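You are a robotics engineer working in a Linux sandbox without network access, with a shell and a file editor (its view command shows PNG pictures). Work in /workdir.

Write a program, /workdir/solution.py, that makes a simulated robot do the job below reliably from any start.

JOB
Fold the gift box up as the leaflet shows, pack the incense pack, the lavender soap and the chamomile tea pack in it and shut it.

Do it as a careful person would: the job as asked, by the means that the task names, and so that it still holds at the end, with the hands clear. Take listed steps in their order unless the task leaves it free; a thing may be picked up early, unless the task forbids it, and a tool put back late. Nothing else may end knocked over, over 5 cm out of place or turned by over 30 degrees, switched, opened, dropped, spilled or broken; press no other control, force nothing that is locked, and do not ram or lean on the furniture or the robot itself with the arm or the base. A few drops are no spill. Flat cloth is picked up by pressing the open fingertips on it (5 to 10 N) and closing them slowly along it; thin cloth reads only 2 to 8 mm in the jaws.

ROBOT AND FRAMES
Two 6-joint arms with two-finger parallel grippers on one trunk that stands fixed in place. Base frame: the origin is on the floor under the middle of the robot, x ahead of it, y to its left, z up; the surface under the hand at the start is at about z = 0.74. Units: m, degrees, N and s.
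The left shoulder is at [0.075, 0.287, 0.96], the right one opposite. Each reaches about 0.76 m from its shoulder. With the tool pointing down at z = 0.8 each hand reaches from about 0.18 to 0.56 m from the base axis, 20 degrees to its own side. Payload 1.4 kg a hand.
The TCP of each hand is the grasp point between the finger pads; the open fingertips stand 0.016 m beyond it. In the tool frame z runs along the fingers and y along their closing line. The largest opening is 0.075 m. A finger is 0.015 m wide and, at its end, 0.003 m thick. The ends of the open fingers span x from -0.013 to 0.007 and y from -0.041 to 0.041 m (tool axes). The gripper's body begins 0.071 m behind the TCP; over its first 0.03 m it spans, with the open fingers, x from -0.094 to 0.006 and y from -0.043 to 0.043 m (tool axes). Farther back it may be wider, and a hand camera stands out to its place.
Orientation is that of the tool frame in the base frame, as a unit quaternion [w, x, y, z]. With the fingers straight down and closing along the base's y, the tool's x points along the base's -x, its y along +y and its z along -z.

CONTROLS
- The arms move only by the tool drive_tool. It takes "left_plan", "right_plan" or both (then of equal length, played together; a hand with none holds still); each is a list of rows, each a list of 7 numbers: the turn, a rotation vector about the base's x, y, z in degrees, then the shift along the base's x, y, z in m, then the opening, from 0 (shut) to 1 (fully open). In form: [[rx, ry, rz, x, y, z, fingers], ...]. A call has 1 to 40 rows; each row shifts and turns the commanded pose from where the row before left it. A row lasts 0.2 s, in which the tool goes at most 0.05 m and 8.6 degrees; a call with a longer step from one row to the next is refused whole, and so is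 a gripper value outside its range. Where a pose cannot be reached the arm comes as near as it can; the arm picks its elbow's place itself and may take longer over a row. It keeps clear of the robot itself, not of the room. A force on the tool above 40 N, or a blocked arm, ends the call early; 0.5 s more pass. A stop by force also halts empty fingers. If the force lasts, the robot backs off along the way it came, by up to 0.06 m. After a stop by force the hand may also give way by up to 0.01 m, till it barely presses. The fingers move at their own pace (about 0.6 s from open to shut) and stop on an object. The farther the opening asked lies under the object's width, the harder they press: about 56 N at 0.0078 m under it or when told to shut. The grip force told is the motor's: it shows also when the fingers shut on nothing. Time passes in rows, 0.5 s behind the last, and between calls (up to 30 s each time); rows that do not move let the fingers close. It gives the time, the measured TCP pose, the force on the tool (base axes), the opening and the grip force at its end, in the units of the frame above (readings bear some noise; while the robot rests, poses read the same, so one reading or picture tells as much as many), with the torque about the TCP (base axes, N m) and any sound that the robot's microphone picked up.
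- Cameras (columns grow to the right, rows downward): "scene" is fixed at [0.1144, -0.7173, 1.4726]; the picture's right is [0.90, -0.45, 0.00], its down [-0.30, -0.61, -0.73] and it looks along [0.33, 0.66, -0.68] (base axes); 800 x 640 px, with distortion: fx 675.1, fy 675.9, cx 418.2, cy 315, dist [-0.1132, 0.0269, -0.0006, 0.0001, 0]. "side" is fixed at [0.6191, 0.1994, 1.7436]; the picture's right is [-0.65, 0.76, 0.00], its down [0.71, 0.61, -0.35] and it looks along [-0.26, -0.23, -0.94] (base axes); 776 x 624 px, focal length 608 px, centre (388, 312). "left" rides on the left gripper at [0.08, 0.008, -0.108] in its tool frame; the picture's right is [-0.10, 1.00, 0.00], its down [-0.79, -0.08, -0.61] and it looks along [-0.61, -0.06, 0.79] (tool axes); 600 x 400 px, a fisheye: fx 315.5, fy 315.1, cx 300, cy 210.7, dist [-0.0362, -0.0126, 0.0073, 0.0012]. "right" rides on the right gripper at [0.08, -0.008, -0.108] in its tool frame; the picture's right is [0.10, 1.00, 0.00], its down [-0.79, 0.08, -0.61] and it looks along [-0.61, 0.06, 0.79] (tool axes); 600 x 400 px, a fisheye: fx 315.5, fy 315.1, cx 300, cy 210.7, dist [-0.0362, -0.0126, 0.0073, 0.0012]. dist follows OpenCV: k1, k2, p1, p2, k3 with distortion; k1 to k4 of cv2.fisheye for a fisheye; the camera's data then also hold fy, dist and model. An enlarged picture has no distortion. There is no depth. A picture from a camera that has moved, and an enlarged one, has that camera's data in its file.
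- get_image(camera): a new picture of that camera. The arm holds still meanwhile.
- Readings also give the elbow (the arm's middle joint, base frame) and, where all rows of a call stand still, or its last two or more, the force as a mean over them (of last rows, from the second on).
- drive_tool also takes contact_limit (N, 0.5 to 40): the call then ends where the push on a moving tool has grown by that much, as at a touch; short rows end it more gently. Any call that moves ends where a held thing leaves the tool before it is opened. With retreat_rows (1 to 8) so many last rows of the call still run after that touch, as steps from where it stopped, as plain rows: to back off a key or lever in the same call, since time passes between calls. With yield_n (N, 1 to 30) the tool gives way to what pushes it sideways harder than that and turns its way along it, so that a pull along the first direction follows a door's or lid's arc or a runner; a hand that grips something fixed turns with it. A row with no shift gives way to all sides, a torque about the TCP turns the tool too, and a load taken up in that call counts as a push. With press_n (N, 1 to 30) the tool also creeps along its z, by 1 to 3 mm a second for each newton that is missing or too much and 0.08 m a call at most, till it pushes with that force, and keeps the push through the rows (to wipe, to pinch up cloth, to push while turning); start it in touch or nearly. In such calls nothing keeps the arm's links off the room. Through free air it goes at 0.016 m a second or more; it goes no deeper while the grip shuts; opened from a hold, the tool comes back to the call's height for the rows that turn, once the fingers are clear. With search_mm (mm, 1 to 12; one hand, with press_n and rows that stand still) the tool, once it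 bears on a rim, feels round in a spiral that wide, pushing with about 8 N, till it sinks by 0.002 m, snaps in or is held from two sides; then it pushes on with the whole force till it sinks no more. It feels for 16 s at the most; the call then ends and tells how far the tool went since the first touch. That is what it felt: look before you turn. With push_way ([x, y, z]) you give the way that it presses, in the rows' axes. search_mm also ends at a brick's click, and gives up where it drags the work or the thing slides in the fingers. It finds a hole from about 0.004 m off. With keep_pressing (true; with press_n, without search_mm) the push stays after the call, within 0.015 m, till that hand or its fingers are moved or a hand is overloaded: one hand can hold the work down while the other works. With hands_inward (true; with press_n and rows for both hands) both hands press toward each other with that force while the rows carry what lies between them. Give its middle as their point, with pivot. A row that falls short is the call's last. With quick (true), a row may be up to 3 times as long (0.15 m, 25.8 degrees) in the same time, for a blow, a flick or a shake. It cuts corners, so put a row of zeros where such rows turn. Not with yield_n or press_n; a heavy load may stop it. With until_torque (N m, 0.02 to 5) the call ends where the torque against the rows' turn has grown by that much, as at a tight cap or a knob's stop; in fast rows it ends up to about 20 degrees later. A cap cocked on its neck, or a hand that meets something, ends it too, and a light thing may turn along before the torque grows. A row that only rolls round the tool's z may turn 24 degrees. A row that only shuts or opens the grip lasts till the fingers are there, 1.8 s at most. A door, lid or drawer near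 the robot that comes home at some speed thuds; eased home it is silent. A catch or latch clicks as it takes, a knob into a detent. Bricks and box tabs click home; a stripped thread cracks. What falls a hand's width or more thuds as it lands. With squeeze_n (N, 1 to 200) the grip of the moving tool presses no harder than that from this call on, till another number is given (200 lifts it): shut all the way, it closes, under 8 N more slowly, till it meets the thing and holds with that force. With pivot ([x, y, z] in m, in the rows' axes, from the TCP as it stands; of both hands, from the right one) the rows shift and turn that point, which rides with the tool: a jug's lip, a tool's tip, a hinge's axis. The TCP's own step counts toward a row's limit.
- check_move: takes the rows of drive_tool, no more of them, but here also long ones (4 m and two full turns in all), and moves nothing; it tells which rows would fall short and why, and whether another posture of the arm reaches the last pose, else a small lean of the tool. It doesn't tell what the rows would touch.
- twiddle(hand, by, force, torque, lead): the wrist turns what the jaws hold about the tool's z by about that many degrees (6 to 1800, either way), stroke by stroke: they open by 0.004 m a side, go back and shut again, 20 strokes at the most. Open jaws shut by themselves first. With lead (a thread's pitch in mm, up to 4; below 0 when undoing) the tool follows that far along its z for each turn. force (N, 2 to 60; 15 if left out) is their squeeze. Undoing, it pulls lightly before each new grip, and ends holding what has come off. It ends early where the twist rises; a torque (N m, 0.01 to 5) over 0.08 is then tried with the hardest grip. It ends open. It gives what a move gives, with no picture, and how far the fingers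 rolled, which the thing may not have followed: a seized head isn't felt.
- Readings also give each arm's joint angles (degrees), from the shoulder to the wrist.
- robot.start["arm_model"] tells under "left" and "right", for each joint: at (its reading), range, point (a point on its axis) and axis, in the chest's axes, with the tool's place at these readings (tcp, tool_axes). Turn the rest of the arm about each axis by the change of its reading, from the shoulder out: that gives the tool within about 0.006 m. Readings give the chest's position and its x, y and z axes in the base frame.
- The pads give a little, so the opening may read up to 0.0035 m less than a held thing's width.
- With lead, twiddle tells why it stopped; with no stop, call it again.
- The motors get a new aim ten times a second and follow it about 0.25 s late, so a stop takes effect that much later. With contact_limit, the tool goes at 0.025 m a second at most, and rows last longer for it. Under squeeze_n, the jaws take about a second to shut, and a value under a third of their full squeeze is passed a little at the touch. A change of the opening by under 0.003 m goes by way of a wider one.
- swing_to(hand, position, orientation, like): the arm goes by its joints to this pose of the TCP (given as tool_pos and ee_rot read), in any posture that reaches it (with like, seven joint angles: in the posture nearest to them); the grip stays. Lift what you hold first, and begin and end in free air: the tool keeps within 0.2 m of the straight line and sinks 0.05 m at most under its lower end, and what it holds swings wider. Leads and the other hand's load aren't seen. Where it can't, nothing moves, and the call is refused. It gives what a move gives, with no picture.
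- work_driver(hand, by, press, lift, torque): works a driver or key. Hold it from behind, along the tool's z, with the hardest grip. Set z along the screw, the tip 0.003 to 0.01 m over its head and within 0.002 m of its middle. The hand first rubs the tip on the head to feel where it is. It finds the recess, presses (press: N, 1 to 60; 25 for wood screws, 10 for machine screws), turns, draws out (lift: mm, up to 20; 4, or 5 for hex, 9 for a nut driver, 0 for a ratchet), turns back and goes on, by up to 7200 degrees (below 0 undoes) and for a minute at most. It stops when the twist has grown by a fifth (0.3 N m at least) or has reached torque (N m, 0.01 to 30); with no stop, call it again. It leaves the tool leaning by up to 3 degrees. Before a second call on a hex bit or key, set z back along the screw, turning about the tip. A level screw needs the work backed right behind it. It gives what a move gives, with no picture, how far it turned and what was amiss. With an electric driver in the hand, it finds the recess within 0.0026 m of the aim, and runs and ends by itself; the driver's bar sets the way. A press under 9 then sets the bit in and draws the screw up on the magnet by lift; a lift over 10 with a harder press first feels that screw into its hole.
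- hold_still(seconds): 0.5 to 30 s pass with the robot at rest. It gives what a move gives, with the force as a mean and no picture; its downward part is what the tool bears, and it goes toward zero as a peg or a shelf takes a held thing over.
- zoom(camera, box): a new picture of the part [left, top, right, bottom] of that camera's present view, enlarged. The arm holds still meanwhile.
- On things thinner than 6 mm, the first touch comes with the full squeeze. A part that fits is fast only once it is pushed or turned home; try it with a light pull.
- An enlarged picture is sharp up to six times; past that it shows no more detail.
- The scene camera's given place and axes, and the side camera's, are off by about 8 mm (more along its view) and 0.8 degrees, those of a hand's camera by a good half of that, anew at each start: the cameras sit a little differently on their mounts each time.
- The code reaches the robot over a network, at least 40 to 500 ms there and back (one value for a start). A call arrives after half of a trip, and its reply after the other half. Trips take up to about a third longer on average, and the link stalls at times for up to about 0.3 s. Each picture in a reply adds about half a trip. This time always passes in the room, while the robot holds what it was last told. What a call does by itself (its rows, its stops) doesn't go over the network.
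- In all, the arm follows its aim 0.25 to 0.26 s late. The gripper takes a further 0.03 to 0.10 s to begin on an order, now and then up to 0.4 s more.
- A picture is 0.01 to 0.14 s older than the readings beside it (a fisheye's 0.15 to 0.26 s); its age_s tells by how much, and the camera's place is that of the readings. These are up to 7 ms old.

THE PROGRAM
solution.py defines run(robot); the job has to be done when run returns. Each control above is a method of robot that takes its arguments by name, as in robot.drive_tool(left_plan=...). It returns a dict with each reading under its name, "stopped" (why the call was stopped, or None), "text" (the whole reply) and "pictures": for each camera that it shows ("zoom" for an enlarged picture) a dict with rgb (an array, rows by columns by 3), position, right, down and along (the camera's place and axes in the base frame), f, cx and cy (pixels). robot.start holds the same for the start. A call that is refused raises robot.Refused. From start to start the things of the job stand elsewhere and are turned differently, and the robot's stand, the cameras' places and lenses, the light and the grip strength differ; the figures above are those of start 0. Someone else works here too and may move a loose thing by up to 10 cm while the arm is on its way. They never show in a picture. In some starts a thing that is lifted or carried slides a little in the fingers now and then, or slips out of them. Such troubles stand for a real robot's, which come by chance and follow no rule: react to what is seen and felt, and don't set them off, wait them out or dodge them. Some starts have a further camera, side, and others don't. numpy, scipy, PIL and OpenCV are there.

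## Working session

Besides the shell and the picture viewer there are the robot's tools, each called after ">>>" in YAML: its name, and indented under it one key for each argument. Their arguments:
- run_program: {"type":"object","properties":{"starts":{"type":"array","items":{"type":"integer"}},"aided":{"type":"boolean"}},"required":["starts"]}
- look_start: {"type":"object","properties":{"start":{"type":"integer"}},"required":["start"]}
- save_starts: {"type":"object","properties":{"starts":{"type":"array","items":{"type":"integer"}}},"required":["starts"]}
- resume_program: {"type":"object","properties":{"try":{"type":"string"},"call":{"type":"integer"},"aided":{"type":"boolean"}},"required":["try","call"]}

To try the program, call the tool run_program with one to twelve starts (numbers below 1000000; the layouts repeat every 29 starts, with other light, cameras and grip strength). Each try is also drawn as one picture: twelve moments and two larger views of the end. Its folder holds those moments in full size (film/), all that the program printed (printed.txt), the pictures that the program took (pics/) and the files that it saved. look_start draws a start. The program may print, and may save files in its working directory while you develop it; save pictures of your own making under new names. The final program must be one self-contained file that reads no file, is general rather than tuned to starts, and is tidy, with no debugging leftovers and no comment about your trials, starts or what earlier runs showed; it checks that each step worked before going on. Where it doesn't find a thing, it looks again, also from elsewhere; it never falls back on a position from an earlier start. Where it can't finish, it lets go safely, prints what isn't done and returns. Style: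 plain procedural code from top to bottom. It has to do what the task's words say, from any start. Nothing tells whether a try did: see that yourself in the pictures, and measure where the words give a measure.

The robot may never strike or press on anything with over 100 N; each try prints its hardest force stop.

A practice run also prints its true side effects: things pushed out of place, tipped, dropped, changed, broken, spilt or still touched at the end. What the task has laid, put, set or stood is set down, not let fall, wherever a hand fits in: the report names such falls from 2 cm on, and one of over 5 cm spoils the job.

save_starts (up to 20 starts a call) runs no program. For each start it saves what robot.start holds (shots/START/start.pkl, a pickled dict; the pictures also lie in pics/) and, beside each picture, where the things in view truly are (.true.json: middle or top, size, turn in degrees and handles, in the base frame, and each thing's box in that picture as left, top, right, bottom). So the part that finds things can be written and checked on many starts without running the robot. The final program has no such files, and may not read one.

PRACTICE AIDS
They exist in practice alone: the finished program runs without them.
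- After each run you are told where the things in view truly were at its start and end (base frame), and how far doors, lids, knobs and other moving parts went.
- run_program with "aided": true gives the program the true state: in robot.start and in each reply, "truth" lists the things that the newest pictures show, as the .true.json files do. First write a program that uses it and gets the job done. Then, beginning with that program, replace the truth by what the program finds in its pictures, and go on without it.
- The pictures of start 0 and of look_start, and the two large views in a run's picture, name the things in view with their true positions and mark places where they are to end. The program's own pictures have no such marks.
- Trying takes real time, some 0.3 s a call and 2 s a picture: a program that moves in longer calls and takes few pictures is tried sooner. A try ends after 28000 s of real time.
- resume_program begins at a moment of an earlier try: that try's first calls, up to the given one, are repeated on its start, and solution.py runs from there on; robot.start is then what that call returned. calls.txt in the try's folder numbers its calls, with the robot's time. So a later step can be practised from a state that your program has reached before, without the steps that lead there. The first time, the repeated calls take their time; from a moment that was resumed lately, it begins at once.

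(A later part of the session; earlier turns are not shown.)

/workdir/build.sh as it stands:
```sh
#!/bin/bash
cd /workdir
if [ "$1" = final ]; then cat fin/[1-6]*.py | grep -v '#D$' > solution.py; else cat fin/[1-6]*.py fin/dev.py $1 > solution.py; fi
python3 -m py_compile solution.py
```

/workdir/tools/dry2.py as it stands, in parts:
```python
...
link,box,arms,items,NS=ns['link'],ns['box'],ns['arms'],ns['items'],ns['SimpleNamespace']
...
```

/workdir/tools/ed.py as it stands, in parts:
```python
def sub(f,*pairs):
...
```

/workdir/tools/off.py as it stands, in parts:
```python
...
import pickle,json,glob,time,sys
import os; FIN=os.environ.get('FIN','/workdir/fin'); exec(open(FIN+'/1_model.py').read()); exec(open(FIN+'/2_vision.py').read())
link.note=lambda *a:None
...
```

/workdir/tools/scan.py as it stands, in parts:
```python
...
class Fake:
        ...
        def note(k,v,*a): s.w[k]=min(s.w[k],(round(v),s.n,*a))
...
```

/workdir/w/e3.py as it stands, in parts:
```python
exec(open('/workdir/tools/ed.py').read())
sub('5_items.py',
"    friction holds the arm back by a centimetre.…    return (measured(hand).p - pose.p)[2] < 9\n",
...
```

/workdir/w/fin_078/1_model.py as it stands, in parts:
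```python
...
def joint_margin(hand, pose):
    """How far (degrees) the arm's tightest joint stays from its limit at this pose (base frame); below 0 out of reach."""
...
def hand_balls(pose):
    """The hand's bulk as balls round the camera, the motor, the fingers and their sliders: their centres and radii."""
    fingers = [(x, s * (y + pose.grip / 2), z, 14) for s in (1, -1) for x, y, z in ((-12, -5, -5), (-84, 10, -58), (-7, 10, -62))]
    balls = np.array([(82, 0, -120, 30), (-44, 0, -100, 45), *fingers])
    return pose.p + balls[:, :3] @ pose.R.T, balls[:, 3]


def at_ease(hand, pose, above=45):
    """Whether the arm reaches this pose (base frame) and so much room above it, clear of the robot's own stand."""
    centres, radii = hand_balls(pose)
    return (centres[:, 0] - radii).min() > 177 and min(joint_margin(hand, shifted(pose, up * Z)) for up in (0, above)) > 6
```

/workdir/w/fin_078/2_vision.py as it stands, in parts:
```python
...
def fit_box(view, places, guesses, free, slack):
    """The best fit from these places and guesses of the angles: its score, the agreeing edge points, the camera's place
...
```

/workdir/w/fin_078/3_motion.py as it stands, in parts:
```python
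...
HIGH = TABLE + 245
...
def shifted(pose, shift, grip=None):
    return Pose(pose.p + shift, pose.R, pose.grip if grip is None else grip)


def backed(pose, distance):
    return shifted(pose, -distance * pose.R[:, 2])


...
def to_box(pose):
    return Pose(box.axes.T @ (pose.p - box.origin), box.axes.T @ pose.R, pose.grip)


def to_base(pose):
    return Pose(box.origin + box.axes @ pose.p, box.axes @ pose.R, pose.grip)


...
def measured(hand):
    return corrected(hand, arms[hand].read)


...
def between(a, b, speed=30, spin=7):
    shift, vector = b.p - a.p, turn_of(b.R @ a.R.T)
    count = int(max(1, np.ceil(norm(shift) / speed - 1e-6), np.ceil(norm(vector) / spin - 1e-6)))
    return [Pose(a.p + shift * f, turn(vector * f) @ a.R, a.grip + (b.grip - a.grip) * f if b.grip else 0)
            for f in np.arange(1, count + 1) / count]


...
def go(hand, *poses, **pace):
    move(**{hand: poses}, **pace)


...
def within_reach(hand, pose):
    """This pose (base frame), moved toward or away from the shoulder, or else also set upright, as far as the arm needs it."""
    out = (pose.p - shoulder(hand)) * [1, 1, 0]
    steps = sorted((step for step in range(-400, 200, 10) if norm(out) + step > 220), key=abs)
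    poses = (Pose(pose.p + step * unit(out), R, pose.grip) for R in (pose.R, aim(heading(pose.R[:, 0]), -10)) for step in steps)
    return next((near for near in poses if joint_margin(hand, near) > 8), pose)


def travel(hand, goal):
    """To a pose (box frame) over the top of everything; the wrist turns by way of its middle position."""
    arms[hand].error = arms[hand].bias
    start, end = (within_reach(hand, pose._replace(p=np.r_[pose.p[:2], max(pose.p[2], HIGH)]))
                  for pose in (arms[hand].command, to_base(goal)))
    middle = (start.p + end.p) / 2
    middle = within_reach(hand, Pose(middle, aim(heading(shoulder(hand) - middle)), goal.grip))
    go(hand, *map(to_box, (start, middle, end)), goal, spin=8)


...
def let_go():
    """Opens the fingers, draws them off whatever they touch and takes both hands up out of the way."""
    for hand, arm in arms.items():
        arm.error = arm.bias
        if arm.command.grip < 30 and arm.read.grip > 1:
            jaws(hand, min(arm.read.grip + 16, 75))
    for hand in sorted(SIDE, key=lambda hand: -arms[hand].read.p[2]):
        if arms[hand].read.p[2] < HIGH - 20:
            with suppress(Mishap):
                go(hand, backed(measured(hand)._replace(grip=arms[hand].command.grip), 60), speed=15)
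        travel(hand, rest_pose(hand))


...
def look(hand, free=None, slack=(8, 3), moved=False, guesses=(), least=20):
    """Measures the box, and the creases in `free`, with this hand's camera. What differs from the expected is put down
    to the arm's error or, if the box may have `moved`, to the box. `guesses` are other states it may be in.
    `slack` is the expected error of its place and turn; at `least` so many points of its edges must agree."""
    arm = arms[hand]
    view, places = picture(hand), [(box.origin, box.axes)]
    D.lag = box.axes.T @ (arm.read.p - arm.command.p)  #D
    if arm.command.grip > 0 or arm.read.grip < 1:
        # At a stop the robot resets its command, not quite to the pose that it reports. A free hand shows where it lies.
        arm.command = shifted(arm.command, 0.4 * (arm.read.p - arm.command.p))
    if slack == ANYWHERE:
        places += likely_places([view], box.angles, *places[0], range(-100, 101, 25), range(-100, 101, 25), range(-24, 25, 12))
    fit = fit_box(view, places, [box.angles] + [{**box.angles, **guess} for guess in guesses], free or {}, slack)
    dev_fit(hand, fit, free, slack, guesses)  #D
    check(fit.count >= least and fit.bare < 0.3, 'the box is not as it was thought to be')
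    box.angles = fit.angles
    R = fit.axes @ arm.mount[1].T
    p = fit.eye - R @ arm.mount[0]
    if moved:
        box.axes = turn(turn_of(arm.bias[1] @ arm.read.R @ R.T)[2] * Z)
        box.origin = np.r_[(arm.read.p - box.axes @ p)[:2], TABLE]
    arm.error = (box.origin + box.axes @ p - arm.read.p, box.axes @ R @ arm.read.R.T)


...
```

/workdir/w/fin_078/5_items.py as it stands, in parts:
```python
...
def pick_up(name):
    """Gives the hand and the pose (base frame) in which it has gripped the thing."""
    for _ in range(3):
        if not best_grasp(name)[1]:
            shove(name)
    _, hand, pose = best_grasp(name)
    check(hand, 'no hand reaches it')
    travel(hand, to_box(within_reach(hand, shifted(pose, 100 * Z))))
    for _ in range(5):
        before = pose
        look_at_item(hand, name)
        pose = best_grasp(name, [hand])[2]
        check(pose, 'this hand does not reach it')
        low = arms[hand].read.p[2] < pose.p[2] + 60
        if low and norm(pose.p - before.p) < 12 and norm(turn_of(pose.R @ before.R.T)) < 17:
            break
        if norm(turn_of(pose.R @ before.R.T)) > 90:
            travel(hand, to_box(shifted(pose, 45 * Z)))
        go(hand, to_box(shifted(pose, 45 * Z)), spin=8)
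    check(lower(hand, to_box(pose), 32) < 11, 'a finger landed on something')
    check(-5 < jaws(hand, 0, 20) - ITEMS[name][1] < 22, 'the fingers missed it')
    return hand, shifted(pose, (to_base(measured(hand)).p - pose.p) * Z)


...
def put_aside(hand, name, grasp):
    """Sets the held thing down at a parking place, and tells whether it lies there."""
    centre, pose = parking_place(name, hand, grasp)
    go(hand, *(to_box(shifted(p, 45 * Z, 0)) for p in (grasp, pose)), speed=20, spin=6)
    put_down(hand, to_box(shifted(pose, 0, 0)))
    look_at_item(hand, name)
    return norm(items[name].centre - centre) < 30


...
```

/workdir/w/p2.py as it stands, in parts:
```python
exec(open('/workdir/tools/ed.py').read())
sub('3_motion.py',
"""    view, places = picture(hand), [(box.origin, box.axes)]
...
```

```bash
cd /workdir; cat > /tmp/e.py <<'EOF'
exec(open('/workdir/tools/ed.py').read())
sub('1_model.py','''def at_ease(hand, pose, above=45):
    """Whether the arm reaches this pose (base frame) and so much room above it, clear of the robot's own stand."""
    centres, radii = hand_balls(pose)
    return (centres[:, 0] - radii).min() > 177 and min(joint_margin(hand, shifted(pose, up * Z)) for up in (0, above)) > 6
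''','''def stand_gap(pose):
    """How far a hand at this pose (base frame) stays clear of the robot's own stand."""
    centres, radii = hand_balls(pose)
    return (centres[:, 0] - radii).min() - 177


def at_ease(hand, pose, above=45):
    """Whether the arm reaches this pose (base frame) and so much room above it."""
    return stand_gap(pose) > 0 and min(joint_margin(hand, shifted(pose, up * Z)) for up in (0, above)) > 6
''')
sub('3_motion.py','''def travel(hand, goal):
''','''def off_stand(pose, gap=0):
    """This pose (base frame), moved ahead as far as it takes to leave that gap to the robot's stand."""
    return shifted(pose, max(0, gap - stand_gap(pose)) * X)


def travel(hand, goal):
''','''    go(hand, *map(to_box, (start, middle, end)), goal, spin=8)
''','''    way = between(start, middle, spin=7.9) + between(middle, end, spin=7.9)
    go(hand, to_box(start), *(to_box(off_stand(pose)) for pose in way), goal, spin=8)
''','''        if arms[hand].read.p[2] < HIGH - 20:
            with suppress(Mishap):
                go(hand, backed(measured(hand)._replace(grip=arms[hand].command.grip), 60), speed=15)
''','''        here = to_base(measured(hand))._replace(grip=arms[hand].command.grip)
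        with suppress(Mishap):
            go(hand, to_box(off_stand(backed(here, 60 if here.p[2] < HIGH - 20 else 0), 15)), speed=15)
''','''    fit = fit_box(view, places, [box.angles] + [{**box.angles, **guess} for guess in guesses], free or {}, slack)
''','''    fit = fit_box(view, places, [box.angles] + [{**box.angles, **guess} for guess in guesses], free or {}, slack)
    if fit.count < 70:
        around = [(box.origin + box.axes @ [x, y, 0], box.axes) for x, y in product((-20, 0, 20), repeat=2) if x or y]
        other = fit_box(view, around, [box.angles, fit.angles] if guesses else [box.angles], free or {}, slack)
        link.note('wider', fit.count, other.count)  #D
        if other.count > 1.2 * fit.count + 10:
            fit = other
''')
sub('5_items.py','''    travel(hand, to_box(within_reach(hand, shifted(pose, 100 * Z))))
''','''    travel(hand, to_box(within_reach(hand, off_stand(shifted(backed(pose, 60), 45 * Z), 15))))
''','''    go(hand, *(to_box(shifted(p, 45 * Z, 0)) for p in (grasp, pose)), speed=20, spin=6)
''','''    start, end = shifted(grasp, 45 * Z, 0), shifted(pose, 45 * Z, 0)
    go(hand, *map(to_box, (start, *(off_stand(p, 15) for p in between(start, end, 18, 5.5)), end)), speed=20, spin=6)
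''')
EOF
python3 /tmp/e.py; diff -r w/fin_078 fin | head -90; cat tools/dr.sh; cat tools/dry2.py | head -80
```

```text
diff -r w/fin_078/1_model.py fin/1_model.py
159,160c159,160
< def at_ease(hand, pose, above=45):
<     """Whether the arm reaches this pose (base frame) and so much room above it, clear of the robot's own stand."""
---
> def stand_gap(pose):
>     """How far a hand at this pose (base frame) stays clear of the robot's own stand."""
162c162,167
<     return (centres[:, 0] - radii).min() > 177 and min(joint_margin(hand, shifted(pose, up * Z)) for up in (0, above)) > 6
---
>     return (centres[:, 0] - radii).min() - 177
> 
> 
> def at_ease(hand, pose, above=45):
>     """Whether the arm reaches this pose (base frame) and so much room above it."""
>     return stand_gap(pose) > 0 and min(joint_margin(hand, shifted(pose, up * Z)) for up in (0, above)) > 6
diff -r w/fin_078/3_motion.py fin/3_motion.py
227a228,232
> def off_stand(pose, gap=0):
>     """This pose (base frame), moved ahead as far as it takes to leave that gap to the robot's stand."""
>     return shifted(pose, max(0, gap - stand_gap(pose)) * X)
> 
> 
235c240,241
<     go(hand, *map(to_box, (start, middle, end)), goal, spin=8)
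---
>     way = between(start, middle, spin=7.9) + between(middle, end, spin=7.9)
>     go(hand, to_box(start), *(to_box(off_stand(pose)) for pose in way), goal, spin=8)
249,251c255,257
<         if arms[hand].read.p[2] < HIGH - 20:
<             with suppress(Mishap):
<                 go(hand, backed(measured(hand)._replace(grip=arms[hand].command.grip), 60), speed=15)
---
>         here = to_base(measured(hand))._replace(grip=arms[hand].command.grip)
>         with suppress(Mishap):
>             go(hand, to_box(off_stand(backed(here, 60 if here.p[2] < HIGH - 20 else 0), 15)), speed=15)
269a276,281
>     if fit.count < 70:
>         around = [(box.origin + box.axes @ [x, y, 0], box.axes) for x, y in product((-20, 0, 20), repeat=2) if x or y]
>         other = fit_box(view, around, [box.angles, fit.angles] if guesses else [box.angles], free or {}, slack)
>         link.note('wider', fit.count, other.count)  #D
>         if other.count > 1.2 * fit.count + 10:
>             fit = other
diff -r w/fin_078/5_items.py fin/5_items.py
102c102
<     travel(hand, to_box(within_reach(hand, shifted(pose, 100 * Z))))
---
>     travel(hand, to_box(within_reach(hand, off_stand(shifted(backed(pose, 60), 45 * Z), 15))))
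165c165,166
<     go(hand, *(to_box(shifted(p, 45 * Z, 0)) for p in (grasp, pose)), speed=20, spin=6)
---
>     start, end = shifted(grasp, 45 * Z, 0), shifted(pose, 45 * Z, 0)
>     go(hand, *map(to_box, (start, *(off_stand(p, 15) for p in between(start, end, 18, 5.5)), end)), speed=20, spin=6)
#!/bin/bash
# tools/dr.sh "args" starts...
cd /workdir; A="$1"; shift
for s in "$@"; do echo $s; done | xargs -P2 -I{} sh -c "python3 tools/dry2.py {} $A > w/dry_{}.txt 2>&1"; for s in "$@"; do grep -v "table -[0-9] \|table [0-9] \|  put \|The gift\|calls" w/dry_$s.txt | cut -c1-200; done
# dry run of fin/ : python3 tools/dry2.py START [skip]   (skip = leave out the folding steps)
import sys,pickle,json,glob,inspect
sys.path.insert(0,'/workdir/tools')
import col
from col import np,Rot,aik,placed,dist,PLATE,SG
s=int(sys.argv[1]); d=pickle.load(open(f'/workdir/shots/{s}/start.pkl','rb')); SKIP='skip' in sys.argv; ATT='retry' in sys.argv
T={}
for f in glob.glob(f'/workdir/shots/{s}/pics/*.true.json')+glob.glob(f'/workdir/shots/{s+29}/pics/*.true.json'):
    for t in json.load(open(f))['things']: T.setdefault(t['name'],t)
ns={}; exec(''.join(l for f in sorted(glob.glob('/workdir/fin/[1-6]*.py')) for l in open(f) if not l.rstrip().endswith('#D')),ns)
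link,box,arms,items,NS=ns['link'],ns['box'],ns['arms'],ns['items'],ns['SimpleNamespace']
def where(): return '/'.join(f'{f.function}:{f.lineno-OFF.get(f.function,0)}' if i<0 else f.function for i,f in enumerate(inspect.stack()[::-1]) if f.filename=='<string>' and f.function not in('run','carry_out','drive','call','move','go','<module>'))
OFF={}; import os; OFS=eval(os.environ.get('OFS','None')); WORST={}
def stack(): return {f.function:f.frame.f_locals for f in inspect.stack(0)}
TRUE={n:[np.array(T[n]['centre'])*1000,T[n]['yaw']] for n in ns['ITEMS'] if n in T}
import os
for n,v in eval(os.environ.get('MOVE','{}')).items(): TRUE[[k for k in TRUE if k.startswith(n)][0]]=[np.array([*v[:2],750.]),v[2]]
def boxparts():
    out=[]
    for n,(R,t) in ns['panel_frames'](box.angles).items():
        if n and n!='floor':
            P=np.array([(*p,z) for p in ns['PANELS'][n][3] for z in(-1.4,1.4)])
            out.append((col.Part(((P@R.T+t)@box.axes.T+box.origin)*[1,link.mirror,1]/1000,n),np.zeros(3),np.eye(3)))
    return out
class Fake:
    class Refused(Exception): pass
    start=d; n=0; rows=0
    def __init__(s):
        s.P={h:[np.array(d[h+'_tool_pos']),Rot.from_quat(np.array(d[h+'_ee_rot'])[[1,2,3,0]]).as_matrix(),1.] for h in SG}; s.w={h:75 for h in SG}
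    def reply(s):
        r=dict(d); r['text']='time_s'; r['stopped']=None
        for h,(p,R,g) in s.P.items():
            r[h+'_tool_pos']=list(p); r[h+'_ee_rot']=list(Rot.from_matrix(R).as_quat()[[3,0,1,2]]); r[h+'_grip_width']=s.w[h]/1000
        return r
    def drive_tool(s,**kw):
        s.n+=1; n=len(kw.get('left_plan',kw.get('right_plan'))); wa=(1,);wp=(1,);wj=(999,);wt=(1,); wb=(1,); s.rows+=n+3; S=stack()
        for i in range(n):
            A={}
            for h in SG:
                P=s.P[h]
                if h+'_plan' in kw:
                    r=kw[h+'_plan'][i]; assert np.linalg.norm(r[:3])<=8.6 and np.linalg.norm(r[3:6])<=.05 and 0<=r[6]<=1,r
                    P[0]=P[0]+r[3:6]; P[1]=Rot.from_rotvec(np.radians(r[:3])).as_matrix()@P[1]
                    if r[6]>0: s.w[h]=r[6]*75
                    elif P[2]>0: s.w[h]=0 if 'jaws' not in S else 32 if 'pinch_ear' in S else ns['ITEMS'][S['pick_up']['name']][1] if 'pick_up' in S else 8.7 if S.keys()&{'roll_front_wall','stroke_inner_wall','seat_tabs','grip_wall','shut_lid'} else 2
                    P[2]=r[6]
                p=P[0].copy(); low=min((p+P[1]@[x,y*s.w[h]/75,.016])[2] for x in(.0065,-.0055) for y in(.0375,-.0375)); p[2]+=max(0,.74-low)
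                q,m=aik(h,p,P[1]); wj=min(wj,(round(m),h,i,q.round().astype(int).tolist())); A[h]=placed(h,q,s.w[h]/1000,2)
                wp=min(wp,dist(A[h],PLATE)+(h,i))
                wt=min(wt,min(((a.V@R.T+p)[:,2].min()-.74,a.name,h,i) for a,p,R in A[h] if a.name[0]!='f' or a.name[-1] in'23'))
            wa=min(wa,dist(A['left'],A['right'])+(i,))
            if S.keys()&{'pack','travel','let_go','survey'} and hasattr(box,'angles') and len(box.angles)>3:
                if i==0: BP=boxparts()
                for h in SG:
                    if h+'_plan' in kw:
                        L=list(A[h])
                        if 'pack' in S and s.P[h][2]==0 and S.keys()&{'carry_in','put_aside'}:
                            g=S['pack']['grasp']; it=items[S['pack']['name']]; M=ns['reflection']()
                            Q=(ns['cuboid'](ns['ITEMS'][S['pack']['name']],it.centre,it.yaw)-g.p)@g.R*[1,link.mirror,1]/1000
                            L.append((col.Part(Q,'item'),s.P[h][0],s.P[h][1]))
                        wb=min(wb,dist(L,BP)+(h,i))
        msg=''
        if wj[0]<3: msg+=f' joints {wj}'
        if wa[0]<.015: msg+=f' arms {wa[0]*1000:.0f} {wa[1:]}'
        if wp[0]<.015: msg+=f' plate {wp[0]*1000:.0f} {wp[1:]}'
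        if wt[0]<.005: msg+=f' table {wt[0]*1000:.0f} {wt[1:]}'
        if wb[0]<(.004 if 'put_down' in S else .015): msg+=f' box {wb[0]*1000:.0f} {wb[1:]}'
        if OFS:
            k=S['carry_out']['title'] if 'carry_out' in S else ''; w=WORST.setdefault(k,[(999,),(999,),(999,)]); wh=where().replace('/ask','')
            w[:]=min(w[0],(wj[0],wj[1][0],wh[-22:])),min(w[1],(round(wp[0]*1000),wh[-22:])),min(w[2],(round(wa[0]*1000),))
        elif msg: print(' ',s.n,f'/{n}',where(),msg)
        return s.reply()
    def __getattr__(s,k):
        def f(**kw):
            s.n+=1; return s.reply()
        return f
def check(c,msg):
    if not c and (stack().keys()&{'shoving_way','parking_place'} or 'well' in msg or 'no way' in msg or 'reach' in msg or 'slide' in msg): print('  CHECK',where(),msg); raise ns['Mishap'](msg)
def mir(n):
    c,y=TRUE[n]; return NS(centre=c*[1,link.mirror,1],yaw=y*link.mirror,quality=1)
```

```bash
cd /workdir; time tools/dr.sh skip 21 26 20 24 7 17 2>&1 | head -60; ./build.sh
```

```text
start 21
  way ince right [ 487. -445.] tilt 15 (27, '46 47 47 47 47 48 48 48 78 85 85 82 72 80', 11, 180) 0.3
  57 /2 pack/carry_in/ask  box 14 ('item', 'rear-', 'right', 0)
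  way lave right [ 603. -310.] tilt 25 (21, '47 47 47 47 47 47 63 85 85 85 85', 70, -90) 0.3
  way cham left [516. 310.] tilt 15 (25, '46 46 46 82 99 101 99 100 97 85 84 65 78', 160, 90) 0.3
start 26
  way ince right [ 546. -459.] tilt 15 (29, '46 46 47 47 47 47 48 48 48 76 85 85 82 75 80', 28, -180) 0.3
  75 /2 pack/carry_in/ask  box 14 ('item', 'rear-', 'right', 0)
  way lave left [516. 310.] tilt 15 (22, '46 46 46 64 92 96 94 87 84 84 84', 162, 90) 0.2
  way cham right [ 603. -310.] tilt 25 (22, '47 47 47 47 47 47 48 85 85 85 86', 40, -90) 0.3
start 20
  way ince right [ 591. -374.] tilt 15 None 0.3
  way ince right [ 576. -369.] tilt 15 (26, '46 46 47 47 47 47 48 48 85 86 85 81 80', 38, 180) 0.3
  74 /2 pack/carry_in/ask  box 14 ('item', 'rear-', 'right', 0)
  way lave left [576. 310.] tilt 15 (24, '46 46 46 46 58 90 94 93 86 84 84 84', 165, 90) 0.3
  way cham left [456. 369.] tilt 15 (28, '46 46 46 46 50 91 100 100 101 99 91 84 81 78', 162, 90) 0.3
start 24
  way ince right [ 576. -363.] tilt 15 (25, '46 46 47 47 47 47 48 71 85 85 82 79 80', 41, 180) 0.3
  53 /2 pack/carry_in/ask  box 14 ('item', 'rear-', 'right', 0)
  way lave left [597. 360.] tilt 35 None 0.2
  way lave left [603. 369.] tilt 25 (29, '47 47 47 47 47 47 47 81 113 117 118 116 99 84 79', 173, 90) 0.3
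  way cham left [336. 369.] tilt 15 (33, '46 46 46 46 46 46 46 71 96 99 101 102 97 85 84 65 78', 171, 90) 0.3
start 7
  way ince right [ 516. -518.] tilt 15 (31, '46 47 47 47 47 47 48 48 48 48 78 85 85 82 73 80', 18, 180) 0.4
  64 /2 pack/carry_in/ask  box 14 ('item', 'rear-', 'right', 0)
  way lave left [599. 145.] tilt 25 (16, '47 92 117 121 121 113 88 84', 129, 90) 0.2
  way cham left [486. 340.] tilt 15 (26, '46 46 46 56 93 101 101 100 99 91 84 80 78', 160, 90) 0.3
start 17
  1 /11 find_blank/survey/ask  joints (2, 'right', 0, [27, 15, 80, 86, 90, 20])
  way ince right [ 576. -399.] tilt 15 (27, '46 46 47 47 47 47 48 48 76 85 85 81 78 80', 36, 180) 0.3
  75 /2 pack/carry_in/ask  box 14 ('item', 'rear-', 'right', 0)
  way lave left [603. 310.] tilt 25 (26, '47 47 47 47 47 62 106 118 118 118 111 88 84', 168, 90) 0.3
  way cham left [486. 369.] tilt 15 (28, '46 46 46 46 50 91 100 100 101 99 91 84 81 78', 162, 90) 0.3
real	0m19.032s
user	0m36.136s
sys	0m0.523s
```

>>> run_program:
  starts: [21,79,108,28,57,86,115,55,49,53,84,78]
  aided: true

```text
start 21: the program ran to its end; ended at 1056 s after 595 calls; force stops 1, the hardest at 40 N; side effects: none; picture: runs/081_start21/film.png
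truly, at the start (base frame, m): gift box middle [0.376, -0.166, 0.741], turned 5.0 degrees; incense pack middle [0.49, -0.442, 0.75], turned -140.0 degrees; gift box inside top [0.375, -0.165, 0.743], turned 5.0 degrees; lavender soap middle [0.218, 0.161, 0.75], turned -43.0 degrees; chamomile tea pack middle [0.486, 0.199, 0.75], turned -113.0 degrees; gift box left lid wing middle [0.251, 0.032, 0.741], turned to 0.0 degrees (shut 90.0, open 0.0); gift box lid middle [0.357, 0.039, 0.741], turned to 0.0 degrees (shut 90.0, open 0.0); gift box left back ear middle [0.251, -0.072, 0.741], turned to 0.0 degrees (shut 90.0, open 0.0); gift box lid flap middle [0.348, 0.135, 0.741], turned to 0.0 degrees (shut 90.0, open 0.0); gift box left front ear middle [0.27, -0.284, 0.741], turned to -0.0 degrees (shut 90.0, open 0.0); gift box back wall middle [0.366, -0.061, 0.741], turned to -0.0 degrees (shut 90.0, open 0.0); gift box left side middle [0.26, -0.177, 0.741], turned to 0.0 degrees (shut 90.0, open 0.0); gift box front wall middle [0.385, -0.272, 0.741], turned to -0.0 degrees (shut 90.0, open 0.0); gift box wall top middle [0.388, -0.299, 0.741], turned to -0.0 degrees (shut 90.0, open 0.0); gift box inner wall middle [0.39, -0.326, 0.741], turned to 0.0 degrees (shut 90.0, open 0.0); gift box right lid wing middle [0.461, 0.052, 0.741], turned to 0.0 degrees (shut 90.0, open 0.0)
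truly, at the end (base frame, m): gift box middle [0.377, -0.034, 0.741], turned 12.0 degrees; incense pack middle [0.368, 0.018, 0.753], turned -169.0 degrees; gift box inside top [0.377, -0.032, 0.743], turned 12.0 degrees; lavender soap middle [0.419, -0.036, 0.753], turned -78.0 degrees; chamomile tea pack middle [0.347, -0.054, 0.753], turned 101.0 degrees; gift box left front ear middle [0.332, -0.123, 0.766], turned to 89.6 degrees (shut 90.0, open 0.0); gift box wall top middle [0.393, -0.111, 0.79], turned to 80.9 degrees (shut 90.0, open 0.0); gift box front wall middle [0.394, -0.114, 0.766], turned to 89.5 degrees (shut 90.0, open 0.0); gift box inner wall middle [0.392, -0.107, 0.767], turned to 98.1 degrees (shut 90.0, open 0.0); gift box lid flap middle [0.392, -0.103, 0.764], turned to 85.1 degrees (shut 90.0, open 0.0); gift box left side middle [0.288, -0.053, 0.766], turned to 89.8 degrees (shut 90.0, open 0.0); gift box left lid wing middle [0.291, -0.047, 0.768], turned to 87.8 degrees (shut 90.0, open 0.0); gift box back wall middle [0.361, 0.047, 0.766], turned to 87.5 degrees (shut 90.0, open 0.0); gift box lid middle [0.376, -0.027, 0.787], turned to 94.6 degrees (shut 90.0, open 0.0); gift box left back ear middle [0.298, 0.03, 0.766], turned to 89.4 degrees (shut 90.0, open 0.0); gift box right back ear middle [0.425, 0.056, 0.766], turned to 89.4 degrees (shut 90.0, open 0.0)
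truly, parts that move: gift box left lid wing turns from 90 (shut) to 0 (open) degrees: 0 at the start, -0.6 to 151.5 on the way, 87.8 at the end; gift box lid turns from 90 (shut) to 0 (open) degrees: 0 at the start, -1.7 to 94.6 on the way, 94.6 at the end; gift box left back ear turns from 90 (shut) to 0 (open) degrees: 0 at the start, -27.8 to 149.9 on the way, 89.4 at the end; gift box lid flap turns from 90 (shut) to 0 (open) degrees: 0 at the start, -20.1 to 125.8 on the way, 85.1 at the end; gift box left front ear turns from 90 (shut) to 0 (open) degrees: -0 at the start, -27.8 to 149.3 on the way, 89.6 at the end; gift box back wall turns from 90 (shut) to 0 (open) degrees: -0 at the start, -5.3 to 90.4 on the way, 87.5 at the end; gift box left side turns from 90 (shut) to 0 (open) degrees: 0 at the start, 0 to 148 on the way, 89.8 at the end; gift box front wall turns from 90 (shut) to 0 (open) degrees: -0 at the start, -2.3 to 90.7 on the way, 89.5 at the end
clear the lavender soap out of the way: the arm cannot follow its path
The gift box is folded, packed and shut.

start 79: the program ran to its end; ended at 1309 s after 761 calls; force stops 0; side effects: none; picture: runs/081_start79/film.png
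truly, at the start (base frame, m): gift box middle [0.376, -0.166, 0.741], turned 5.0 degrees; incense pack middle [0.49, -0.442, 0.75], turned -140.0 degrees; gift box inside top [0.375, -0.165, 0.743], turned 5.0 degrees; lavender soap middle [0.218, 0.161, 0.75], turned -43.0 degrees; chamomile tea pack middle [0.486, 0.199, 0.75], turned -113.0 degrees; gift box lid flap middle [0.348, 0.135, 0.741], turned to 0.0 degrees (shut 90.0, open 0.0); gift box lid middle [0.357, 0.039, 0.741], turned to 0.0 degrees (shut 90.0, open 0.0); gift box left side middle [0.26, -0.177, 0.741], turned to 0.0 degrees (shut 90.0, open 0.0); gift box left front ear middle [0.27, -0.284, 0.741], turned to -0.0 degrees (shut 90.0, open 0.0); gift box front wall middle [0.385, -0.272, 0.741], turned to -0.0 degrees (shut 90.0, open 0.0); gift box left lid wing middle [0.251, 0.032, 0.741], turned to 0.0 degrees (shut 90.0, open 0.0); gift box wall top middle [0.388, -0.299, 0.741], turned to -0.0 degrees (shut 90.0, open 0.0); gift box inner wall middle [0.39, -0.326, 0.741], turned to 0.0 degrees (shut 90.0, open 0.0); gift box right lid wing middle [0.461, 0.052, 0.741], turned to 0.0 degrees (shut 90.0, open 0.0); gift box back wall middle [0.366, -0.061, 0.741], turned to -0.0 degrees (shut 90.0, open 0.0); gift box left back ear middle [0.251, -0.072, 0.741], turned to 0.0 degrees (shut 90.0, open 0.0)
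truly, at the end (base frame, m): gift box middle [0.38, -0.041, 0.741], turned 10.0 degrees; incense pack middle [0.37, 0.015, 0.753], turned -170.0 degrees; gift box inside top [0.379, -0.039, 0.743], turned 10.0 degrees; lavender soap middle [0.419, -0.047, 0.753], turned -79.0 degrees; gift box left front ear middle [0.332, -0.129, 0.766], turned to 89.6 degrees (shut 90.0, open 0.0); gift box wall top middle [0.394, -0.118, 0.79], turned to 79.9 degrees (shut 90.0, open 0.0); gift box front wall middle [0.394, -0.121, 0.766], turned to 89.5 degrees (shut 90.0, open 0.0); gift box inner wall middle [0.393, -0.114, 0.767], turned to 99.1 degrees (shut 90.0, open 0.0); gift box lid flap middle [0.392, -0.11, 0.765], turned to 85.2 degrees (shut 90.0, open 0.0); gift box left side middle [0.289, -0.057, 0.766], turned to 89.7 degrees (shut 90.0, open 0.0); gift box left lid wing middle [0.293, -0.052, 0.768], turned to 87.8 degrees (shut 90.0, open 0.0); gift box lid middle [0.378, -0.034, 0.787], turned to 94.5 degrees (shut 90.0, open 0.0); gift box back wall middle [0.365, 0.04, 0.766], turned to 87.5 degrees (shut 90.0, open 0.0); gift box left back ear middle [0.302, 0.025, 0.766], turned to 89.4 degrees (shut 90.0, open 0.0); gift box right back ear middle [0.429, 0.048, 0.766], turned to 89.4 degrees (shut 90.0, open 0.0); gift box right lid wing middle [0.465, -0.021, 0.768], turned to 87.8 degrees (shut 90.0, open 0.0)
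truly, parts that move: gift box lid flap turns from 90 (shut) to 0 (open) degrees: 0 at the start, -20.2 to 122.7 on the way, 85.2 at the end; gift box lid turns from 90 (shut) to 0 (open) degrees: 0 at the start, -1.3 to 94.5 on the way, 94.5 at the end; gift box left side turns from 90 (shut) to 0 (open) degrees: 0 at the start, 0 to 148.9 on the way, 89.7 at the end; gift box left front ear turns from 90 (shut) to 0 (open) degrees: -0 at the start, -30.8 to 149 on the way, 89.6 at the end; gift box front wall turns from 90 (shut) to 0 (open) degrees: -0 at the start, -2.2 to 90.6 on the way, 89.5 at the end; gift box left lid wing turns from 90 (shut) to 0 (open) degrees: 0 at the start, -0.1 to 152.1 on the way, 87.8 at the end; gift box wall top turns from 90 (shut) to 0 (open) degrees: -0 at the start, -0.1 to 97.8 on the way, 79.9 at the end; gift box inner wall turns from 90 (shut) to 0 (open) degrees: 0 at the start, 0 to 109.8 on the way, 99.1 at the end
clear the lavender soap out of the way: the arm cannot follow its path
clear the lavender soap out of the way: the arm cannot follow its path
clear the lavender soap out of the way: the arm cannot follow its path
clear the lavender soap out of the way: the arm cannot follow its path
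clear the lavender soap out of the way: the arm cannot follow its path
The gift box is folded, packed and shut.

start 108: the program ran to its end; ended at 1060 s after 551 calls; force stops 0; side effects: none; picture: runs/081_start108/film.png
truly, at the start (base frame, m): gift box middle [0.376, -0.166, 0.741], turned 5.0 degrees; incense pack middle [0.49, -0.442, 0.75], turned -140.0 degrees; gift box inside top [0.375, -0.165, 0.743], turned 5.0 degrees; lavender soap middle [0.218, 0.161, 0.75], turned -43.0 degrees; chamomile tea pack middle [0.486, 0.199, 0.75], turned -113.0 degrees; gift box lid middle [0.357, 0.039, 0.741], turned to 0.0 degrees (shut 90.0, open 0.0); gift box lid flap middle [0.348, 0.135, 0.741], turned to 0.0 degrees (shut 90.0, open 0.0); gift box left lid wing middle [0.251, 0.032, 0.741], turned to 0.0 degrees (shut 90.0, open 0.0); gift box right lid wing middle [0.461, 0.052, 0.741], turned to 0.0 degrees (shut 90.0, open 0.0); gift box back wall middle [0.366, -0.061, 0.741], turned to -0.0 degrees (shut 90.0, open 0.0); gift box left front ear middle [0.27, -0.284, 0.741], turned to -0.0 degrees (shut 90.0, open 0.0); gift box left back ear middle [0.251, -0.072, 0.741], turned to 0.0 degrees (shut 90.0, open 0.0); gift box left side middle [0.26, -0.177, 0.741], turned to 0.0 degrees (shut 90.0, open 0.0); gift box front wall middle [0.385, -0.272, 0.741], turned to -0.0 degrees (shut 90.0, open 0.0); gift box wall top middle [0.388, -0.299, 0.741], turned to -0.0 degrees (shut 90.0, open 0.0); gift box inner wall middle [0.39, -0.326, 0.741], turned to 0.0 degrees (shut 90.0, open 0.0)
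truly, at the end (base frame, m): gift box middle [0.378, -0.035, 0.741], turned 11.0 degrees; incense pack middle [0.368, 0.016, 0.753], turned -169.0 degrees; gift box inside top [0.378, -0.033, 0.743], turned 11.0 degrees; lavender soap middle [0.418, -0.041, 0.753], turned -78.0 degrees; chamomile tea pack middle [0.351, -0.053, 0.753], turned 101.0 degrees; gift box left front ear middle [0.333, -0.124, 0.765], turned to 89.6 degrees (shut 90.0, open 0.0); gift box wall top middle [0.394, -0.112, 0.79], turned to 79.5 degrees (shut 90.0, open 0.0); gift box front wall middle [0.395, -0.115, 0.766], turned to 89.5 degrees (shut 90.0, open 0.0); gift box inner wall middle [0.393, -0.108, 0.767], turned to 99.5 degrees (shut 90.0, open 0.0); gift box lid flap middle [0.392, -0.104, 0.763], turned to 84.8 degrees (shut 90.0, open 0.0); gift box left side middle [0.289, -0.053, 0.766], turned to 90.1 degrees (shut 90.0, open 0.0); gift box left lid wing middle [0.292, -0.048, 0.768], turned to 88.4 degrees (shut 90.0, open 0.0); gift box right front ear middle [0.455, -0.1, 0.766], turned to 89.6 degrees (shut 90.0, open 0.0); gift box back wall middle [0.362, 0.046, 0.766], turned to 87.5 degrees (shut 90.0, open 0.0); gift box lid middle [0.377, -0.028, 0.786], turned to 94.9 degrees (shut 90.0, open 0.0); gift box left back ear middle [0.3, 0.029, 0.765], turned to 89.4 degrees (shut 90.0, open 0.0)
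truly, parts that move: gift box lid turns from 90 (shut) to 0 (open) degrees: 0 at the start, -1.2 to 94.9 on the way, 94.9 at the end; gift box lid flap turns from 90 (shut) to 0 (open) degrees: 0 at the start, -19.7 to 123.9 on the way, 84.8 at the end; gift box left lid wing turns from 90 (shut) to 0 (open) degrees: 0 at the start, 0 to 151.9 on the way, 88.4 at the end; gift box right lid wing turns from 90 (shut) to 0 (open) degrees: 0 at the start, -0.3 to 151.9 on the way, 87.9 at the end; gift box back wall turns from 90 (shut) to 0 (open) degrees: -0 at the start, -4.4 to 89.9 on the way, 87.5 at the end; gift box left front ear turns from 90 (shut) to 0 (open) degrees: -0 at the start, -27.8 to 149 on the way, 89.6 at the end; gift box left back ear turns from 90 (shut) to 0 (open) degrees: 0 at the start, -27.8 to 149.7 on the way, 89.4 at the end; gift box left side turns from 90 (shut) to 0 (open) degrees: 0 at the start, 0 to 147.8 on the way, 90.1 at the end
The gift box is folded, packed and shut.

start 28: the program ran to its end; ended at 1673 s after 836 calls; force stops 0; side effects: none; picture: runs/081_start28/film.png
truly, at the start (base frame, m): gift box middle [0.346, -0.13, 0.741], turned 3.0 degrees; incense pack middle [0.525, -0.192, 0.75], turned -111.0 degrees; gift box inside top [0.345, -0.128, 0.743], turned 3.0 degrees; lavender soap middle [0.474, 0.297, 0.75], turned -164.0 degrees; chamomile tea pack middle [0.348, 0.265, 0.75], turned 75.0 degrees; gift box lid flap middle [0.33, 0.172, 0.741], turned to 0.0 degrees (shut 90.0, open 0.0); gift box lid middle [0.335, 0.076, 0.741], turned to 0.0 degrees (shut 90.0, open 0.0); gift box left side middle [0.23, -0.136, 0.741], turned to 0.0 degrees (shut 90.0, open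 0.0); gift box left lid wing middle [0.229, 0.074, 0.741], turned to 0.0 degrees (shut 90.0, open 0.0); gift box back wall middle [0.34, -0.024, 0.741], turned to -0.0 degrees (shut 90.0, open 0.0); gift box front wall middle [0.351, -0.235, 0.741], turned to -0.0 degrees (shut 90.0, open 0.0); gift box right lid wing middle [0.44, 0.085, 0.741], turned to 0.0 degrees (shut 90.0, open 0.0); gift box left back ear middle [0.225, -0.031, 0.741], turned to 0.0 degrees (shut 90.0, open 0.0); gift box left front ear middle [0.236, -0.243, 0.741], turned to -0.0 degrees (shut 90.0, open 0.0); gift box wall top middle [0.352, -0.263, 0.741], turned to -0.0 degrees (shut 90.0, open 0.0); gift box right side middle [0.461, -0.124, 0.741], turned to 0.0 degrees (shut 90.0, open 0.0)
truly, at the end (base frame, m): gift box middle [0.387, -0.056, 0.741], turned 9.0 degrees; incense pack middle [0.371, -0.01, 0.753], turned -171.0 degrees; gift box inside top [0.386, -0.055, 0.743], turned 9.0 degrees; lavender soap middle [0.425, -0.061, 0.753], turned 98.0 degrees; chamomile tea pack middle [0.344, -0.075, 0.753], turned -79.0 degrees; gift box lid flap middle [0.366, 0.082, 0.922], turned to 61.0 degrees (shut 90.0, open 0.0); gift box left front ear middle [0.337, -0.143, 0.766], turned to 89.6 degrees (shut 90.0, open 0.0); gift box wall top middle [0.399, -0.134, 0.79], turned to 87.3 degrees (shut 90.0, open 0.0); gift box lid middle [0.365, 0.082, 0.835], turned to 57.1 degrees (shut 90.0, open 0.0); gift box front wall middle [0.399, -0.137, 0.766], turned to 89.4 degrees (shut 90.0, open 0.0); gift box left lid wing middle [0.282, 0.052, 0.841], turned to 89.7 degrees (shut 90.0, open 0.0); gift box inner wall middle [0.398, -0.13, 0.766], turned to 91.8 degrees (shut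 90.0, open 0.0); gift box right lid wing middle [0.456, 0.079, 0.841], turned to 82.5 degrees (shut 90.0, open 0.0); gift box left side middle [0.296, -0.07, 0.766], turned to 89.2 degrees (shut 90.0, open 0.0); gift box back wall middle [0.371, 0.046, 0.751], turned to 22.1 degrees (shut 90.0, open 0.0); gift box left back ear middle [0.311, 0.012, 0.766], turned to 88.0 degrees (shut 90.0, open 0.0)
truly, parts that move: gift box lid flap turns from 90 (shut) to 0 (open) degrees: 0 at the start, -15.2 to 118.6 on the way, 61 at the end; gift box lid turns from 90 (shut) to 0 (open) degrees: 0 at the start, -0.7 to 114.7 on the way, 57.1 at the end; gift box left side turns from 90 (shut) to 0 (open) degrees: 0 at the start, 0 to 146.6 on the way, 89.2 at the end; gift box left lid wing turns from 90 (shut) to 0 (open) degrees: 0 at the start, -0.5 to 153.3 on the way, 89.7 at the end; gift box back wall turns from 90 (shut) to 0 (open) degrees: -0 at the start, -3 to 30.2 on the way, 22.1 at the end; gift box front wall turns from 90 (shut) to 0 (open) degrees: -0 at the start, -2.3 to 90.7 on the way, 89.4 at the end; gift box right lid wing turns from 90 (shut) to 0 (open) degrees: 0 at the start, -0.4 to 151.9 on the way, 82.5 at the end; gift box left back ear turns from 90 (shut) to 0 (open) degrees: 0 at the start, -25 to 148.5 on the way, 88 at the end
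fold the near wing: the panel wing- slid out of the fingers
shut the lid: the lid sprang open
shut the lid: a wing has caught on a side
shut the lid: a wing has caught on a side
shut the lid: a wing has caught on a side
shut the lid: a wing has caught on a side
shut the lid: a wing has caught on a side
Not done: shut the lid

start 57: the program ran to its end; ended at 241 s after 162 calls; force stops 0; side effects: none; picture: runs/081_start57/film.png
truly, at the start (base frame, m): gift box middle [0.346, -0.13, 0.741], turned 3.0 degrees; incense pack middle [0.525, -0.192, 0.75], turned -111.0 degrees; gift box inside top [0.345, -0.128, 0.743], turned 3.0 degrees; lavender soap middle [0.474, 0.297, 0.75], turned -164.0 degrees; chamomile tea pack middle [0.348, 0.265, 0.75], turned 75.0 degrees; gift box left lid wing middle [0.229, 0.074, 0.741], turned to 0.0 degrees (shut 90.0, open 0.0); gift box lid middle [0.335, 0.076, 0.741], turned to 0.0 degrees (shut 90.0, open 0.0); gift box left side middle [0.23, -0.136, 0.741], turned to 0.0 degrees (shut 90.0, open 0.0); gift box lid flap middle [0.33, 0.172, 0.741], turned to 0.0 degrees (shut 90.0, open 0.0); gift box left back ear middle [0.225, -0.031, 0.741], turned to 0.0 degrees (shut 90.0, open 0.0); gift box back wall middle [0.34, -0.024, 0.741], turned to -0.0 degrees (shut 90.0, open 0.0); gift box left front ear middle [0.236, -0.243, 0.741], turned to -0.0 degrees (shut 90.0, open 0.0); gift box right lid wing middle [0.44, 0.085, 0.741], turned to 0.0 degrees (shut 90.0, open 0.0); gift box front wall middle [0.351, -0.235, 0.741], turned to -0.0 degrees (shut 90.0, open 0.0); gift box wall top middle [0.352, -0.263, 0.741], turned to -0.0 degrees (shut 90.0, open 0.0); gift box right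 back ear middle [0.455, -0.019, 0.741], turned to 0.0 degrees (shut 90.0, open 0.0)
truly, at the end (base frame, m): gift box middle [0.346, -0.13, 0.741], turned 3.0 degrees; incense pack middle [0.525, -0.192, 0.75], turned -111.0 degrees; gift box inside top [0.345, -0.128, 0.743], turned 3.0 degrees; lavender soap middle [0.474, 0.297, 0.75], turned -164.0 degrees; chamomile tea pack middle [0.348, 0.265, 0.75], turned 75.0 degrees; gift box inner wall middle [0.354, -0.29, 0.741], turned to 0.0 degrees (shut 90.0, open 0.0); gift box wall top middle [0.352, -0.263, 0.741], turned to -0.0 degrees (shut 90.0, open 0.0); gift box left front ear middle [0.236, -0.243, 0.741], turned to -0.0 degrees (shut 90.0, open 0.0); gift box front wall middle [0.351, -0.235, 0.741], turned to -0.0 degrees (shut 90.0, open 0.0); gift box lid flap middle [0.33, 0.172, 0.741], turned to 0.0 degrees (shut 90.0, open 0.0); gift box right front ear middle [0.466, -0.231, 0.741], turned to -0.0 degrees (shut 90.0, open 0.0); gift box left side middle [0.23, -0.136, 0.741], turned to 0.0 degrees (shut 90.0, open 0.0); gift box lid middle [0.335, 0.076, 0.741], turned to 0.0 degrees (shut 90.0, open 0.0); gift box left lid wing middle [0.229, 0.074, 0.741], turned to 0.0 degrees (shut 90.0, open 0.0); gift box right side middle [0.461, -0.124, 0.741], turned to 0.0 degrees (shut 90.0, open 0.0); gift box right lid wing middle [0.44, 0.085, 0.741], turned to 0.0 degrees (shut 90.0, open 0.0)
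truly, parts that move: gift box left lid wing turns from 90 (shut) to 0 (open) degrees: 0 at the start, 0 to 0 on the way, 0 at the end; gift box lid turns from 90 (shut) to 0 (open) degrees: 0 at the start, 0 to 0 on the way, 0 at the end; gift box left side turns from 90 (shut) to 0 (open) degrees: 0 at the start, 0 to 0 on the way, 0 at the end; gift box lid flap turns from 90 (shut) to 0 (open) degrees: 0 at the start, 0 to 0 on the way, 0 at the end; gift box left back ear turns from 90 (shut) to 0 (open) degrees: 0 at the start, 0 to 0 on the way, 0 at the end; gift box back wall turns from 90 (shut) to 0 (open) degrees: -0 at the start, -0 to -0 on the way, -0 at the end; gift box left front ear turns from 90 (shut) to 0 (open) degrees: -0 at the start, -0 to -0 on the way, -0 at the end; gift box right lid wing turns from 90 (shut) to 0 (open) degrees: 0 at the start, 0 to 0 on the way, 0 at the end
find the blank: the blank has moved meanwhile
find the blank: the blank has moved meanwhile
find the blank: the blank has moved meanwhile
find the blank: the blank has moved meanwhile
find the blank: the blank has moved meanwhile
find the blank: the blank has moved meanwhile
Not done: find the blank; clear the incense pack out of the way; clear the lavender soap out of the way; clear the chamomile tea pack out of the way; fold the far side up; fold the near side up; fold the ears in; fold and lock the front wall; raise the back wall; fold the near wing; fold the far wing; fold the flap; set the box down for packing; pack the incense pack; pack the lavender soap; pack the chamomile tea pack; shut the lid

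start 86: the program ran to its end; ended at 1847 s after 899 calls; force stops 3, the hardest at 40 N; side effects: none; picture: runs/081_start86/film.png
truly, at the start (base frame, m): gift box middle [0.346, -0.13, 0.741], turned 3.0 degrees; incense pack middle [0.525, -0.192, 0.75], turned -111.0 degrees; gift box inside top [0.345, -0.128, 0.743], turned 3.0 degrees; lavender soap middle [0.474, 0.297, 0.75], turned -164.0 degrees; chamomile tea pack middle [0.348, 0.265, 0.75], turned 75.0 degrees; gift box lid middle [0.335, 0.076, 0.741], turned to 0.0 degrees (shut 90.0, open 0.0); gift box lid flap middle [0.33, 0.172, 0.741], turned to 0.0 degrees (shut 90.0, open 0.0); gift box left side middle [0.23, -0.136, 0.741], turned to 0.0 degrees (shut 90.0, open 0.0); gift box left back ear middle [0.225, -0.031, 0.741], turned to 0.0 degrees (shut 90.0, open 0.0); gift box left lid wing middle [0.229, 0.074, 0.741], turned to 0.0 degrees (shut 90.0, open 0.0); gift box back wall middle [0.34, -0.024, 0.741], turned to -0.0 degrees (shut 90.0, open 0.0); gift box right lid wing middle [0.44, 0.085, 0.741], turned to 0.0 degrees (shut 90.0, open 0.0); gift box left front ear middle [0.236, -0.243, 0.741], turned to -0.0 degrees (shut 90.0, open 0.0); gift box front wall middle [0.351, -0.235, 0.741], turned to -0.0 degrees (shut 90.0, open 0.0); gift box right back ear middle [0.455, -0.019, 0.741], turned to 0.0 degrees (shut 90.0, open 0.0); gift box wall top middle [0.352, -0.263, 0.741], turned to -0.0 degrees (shut 90.0, open 0.0)
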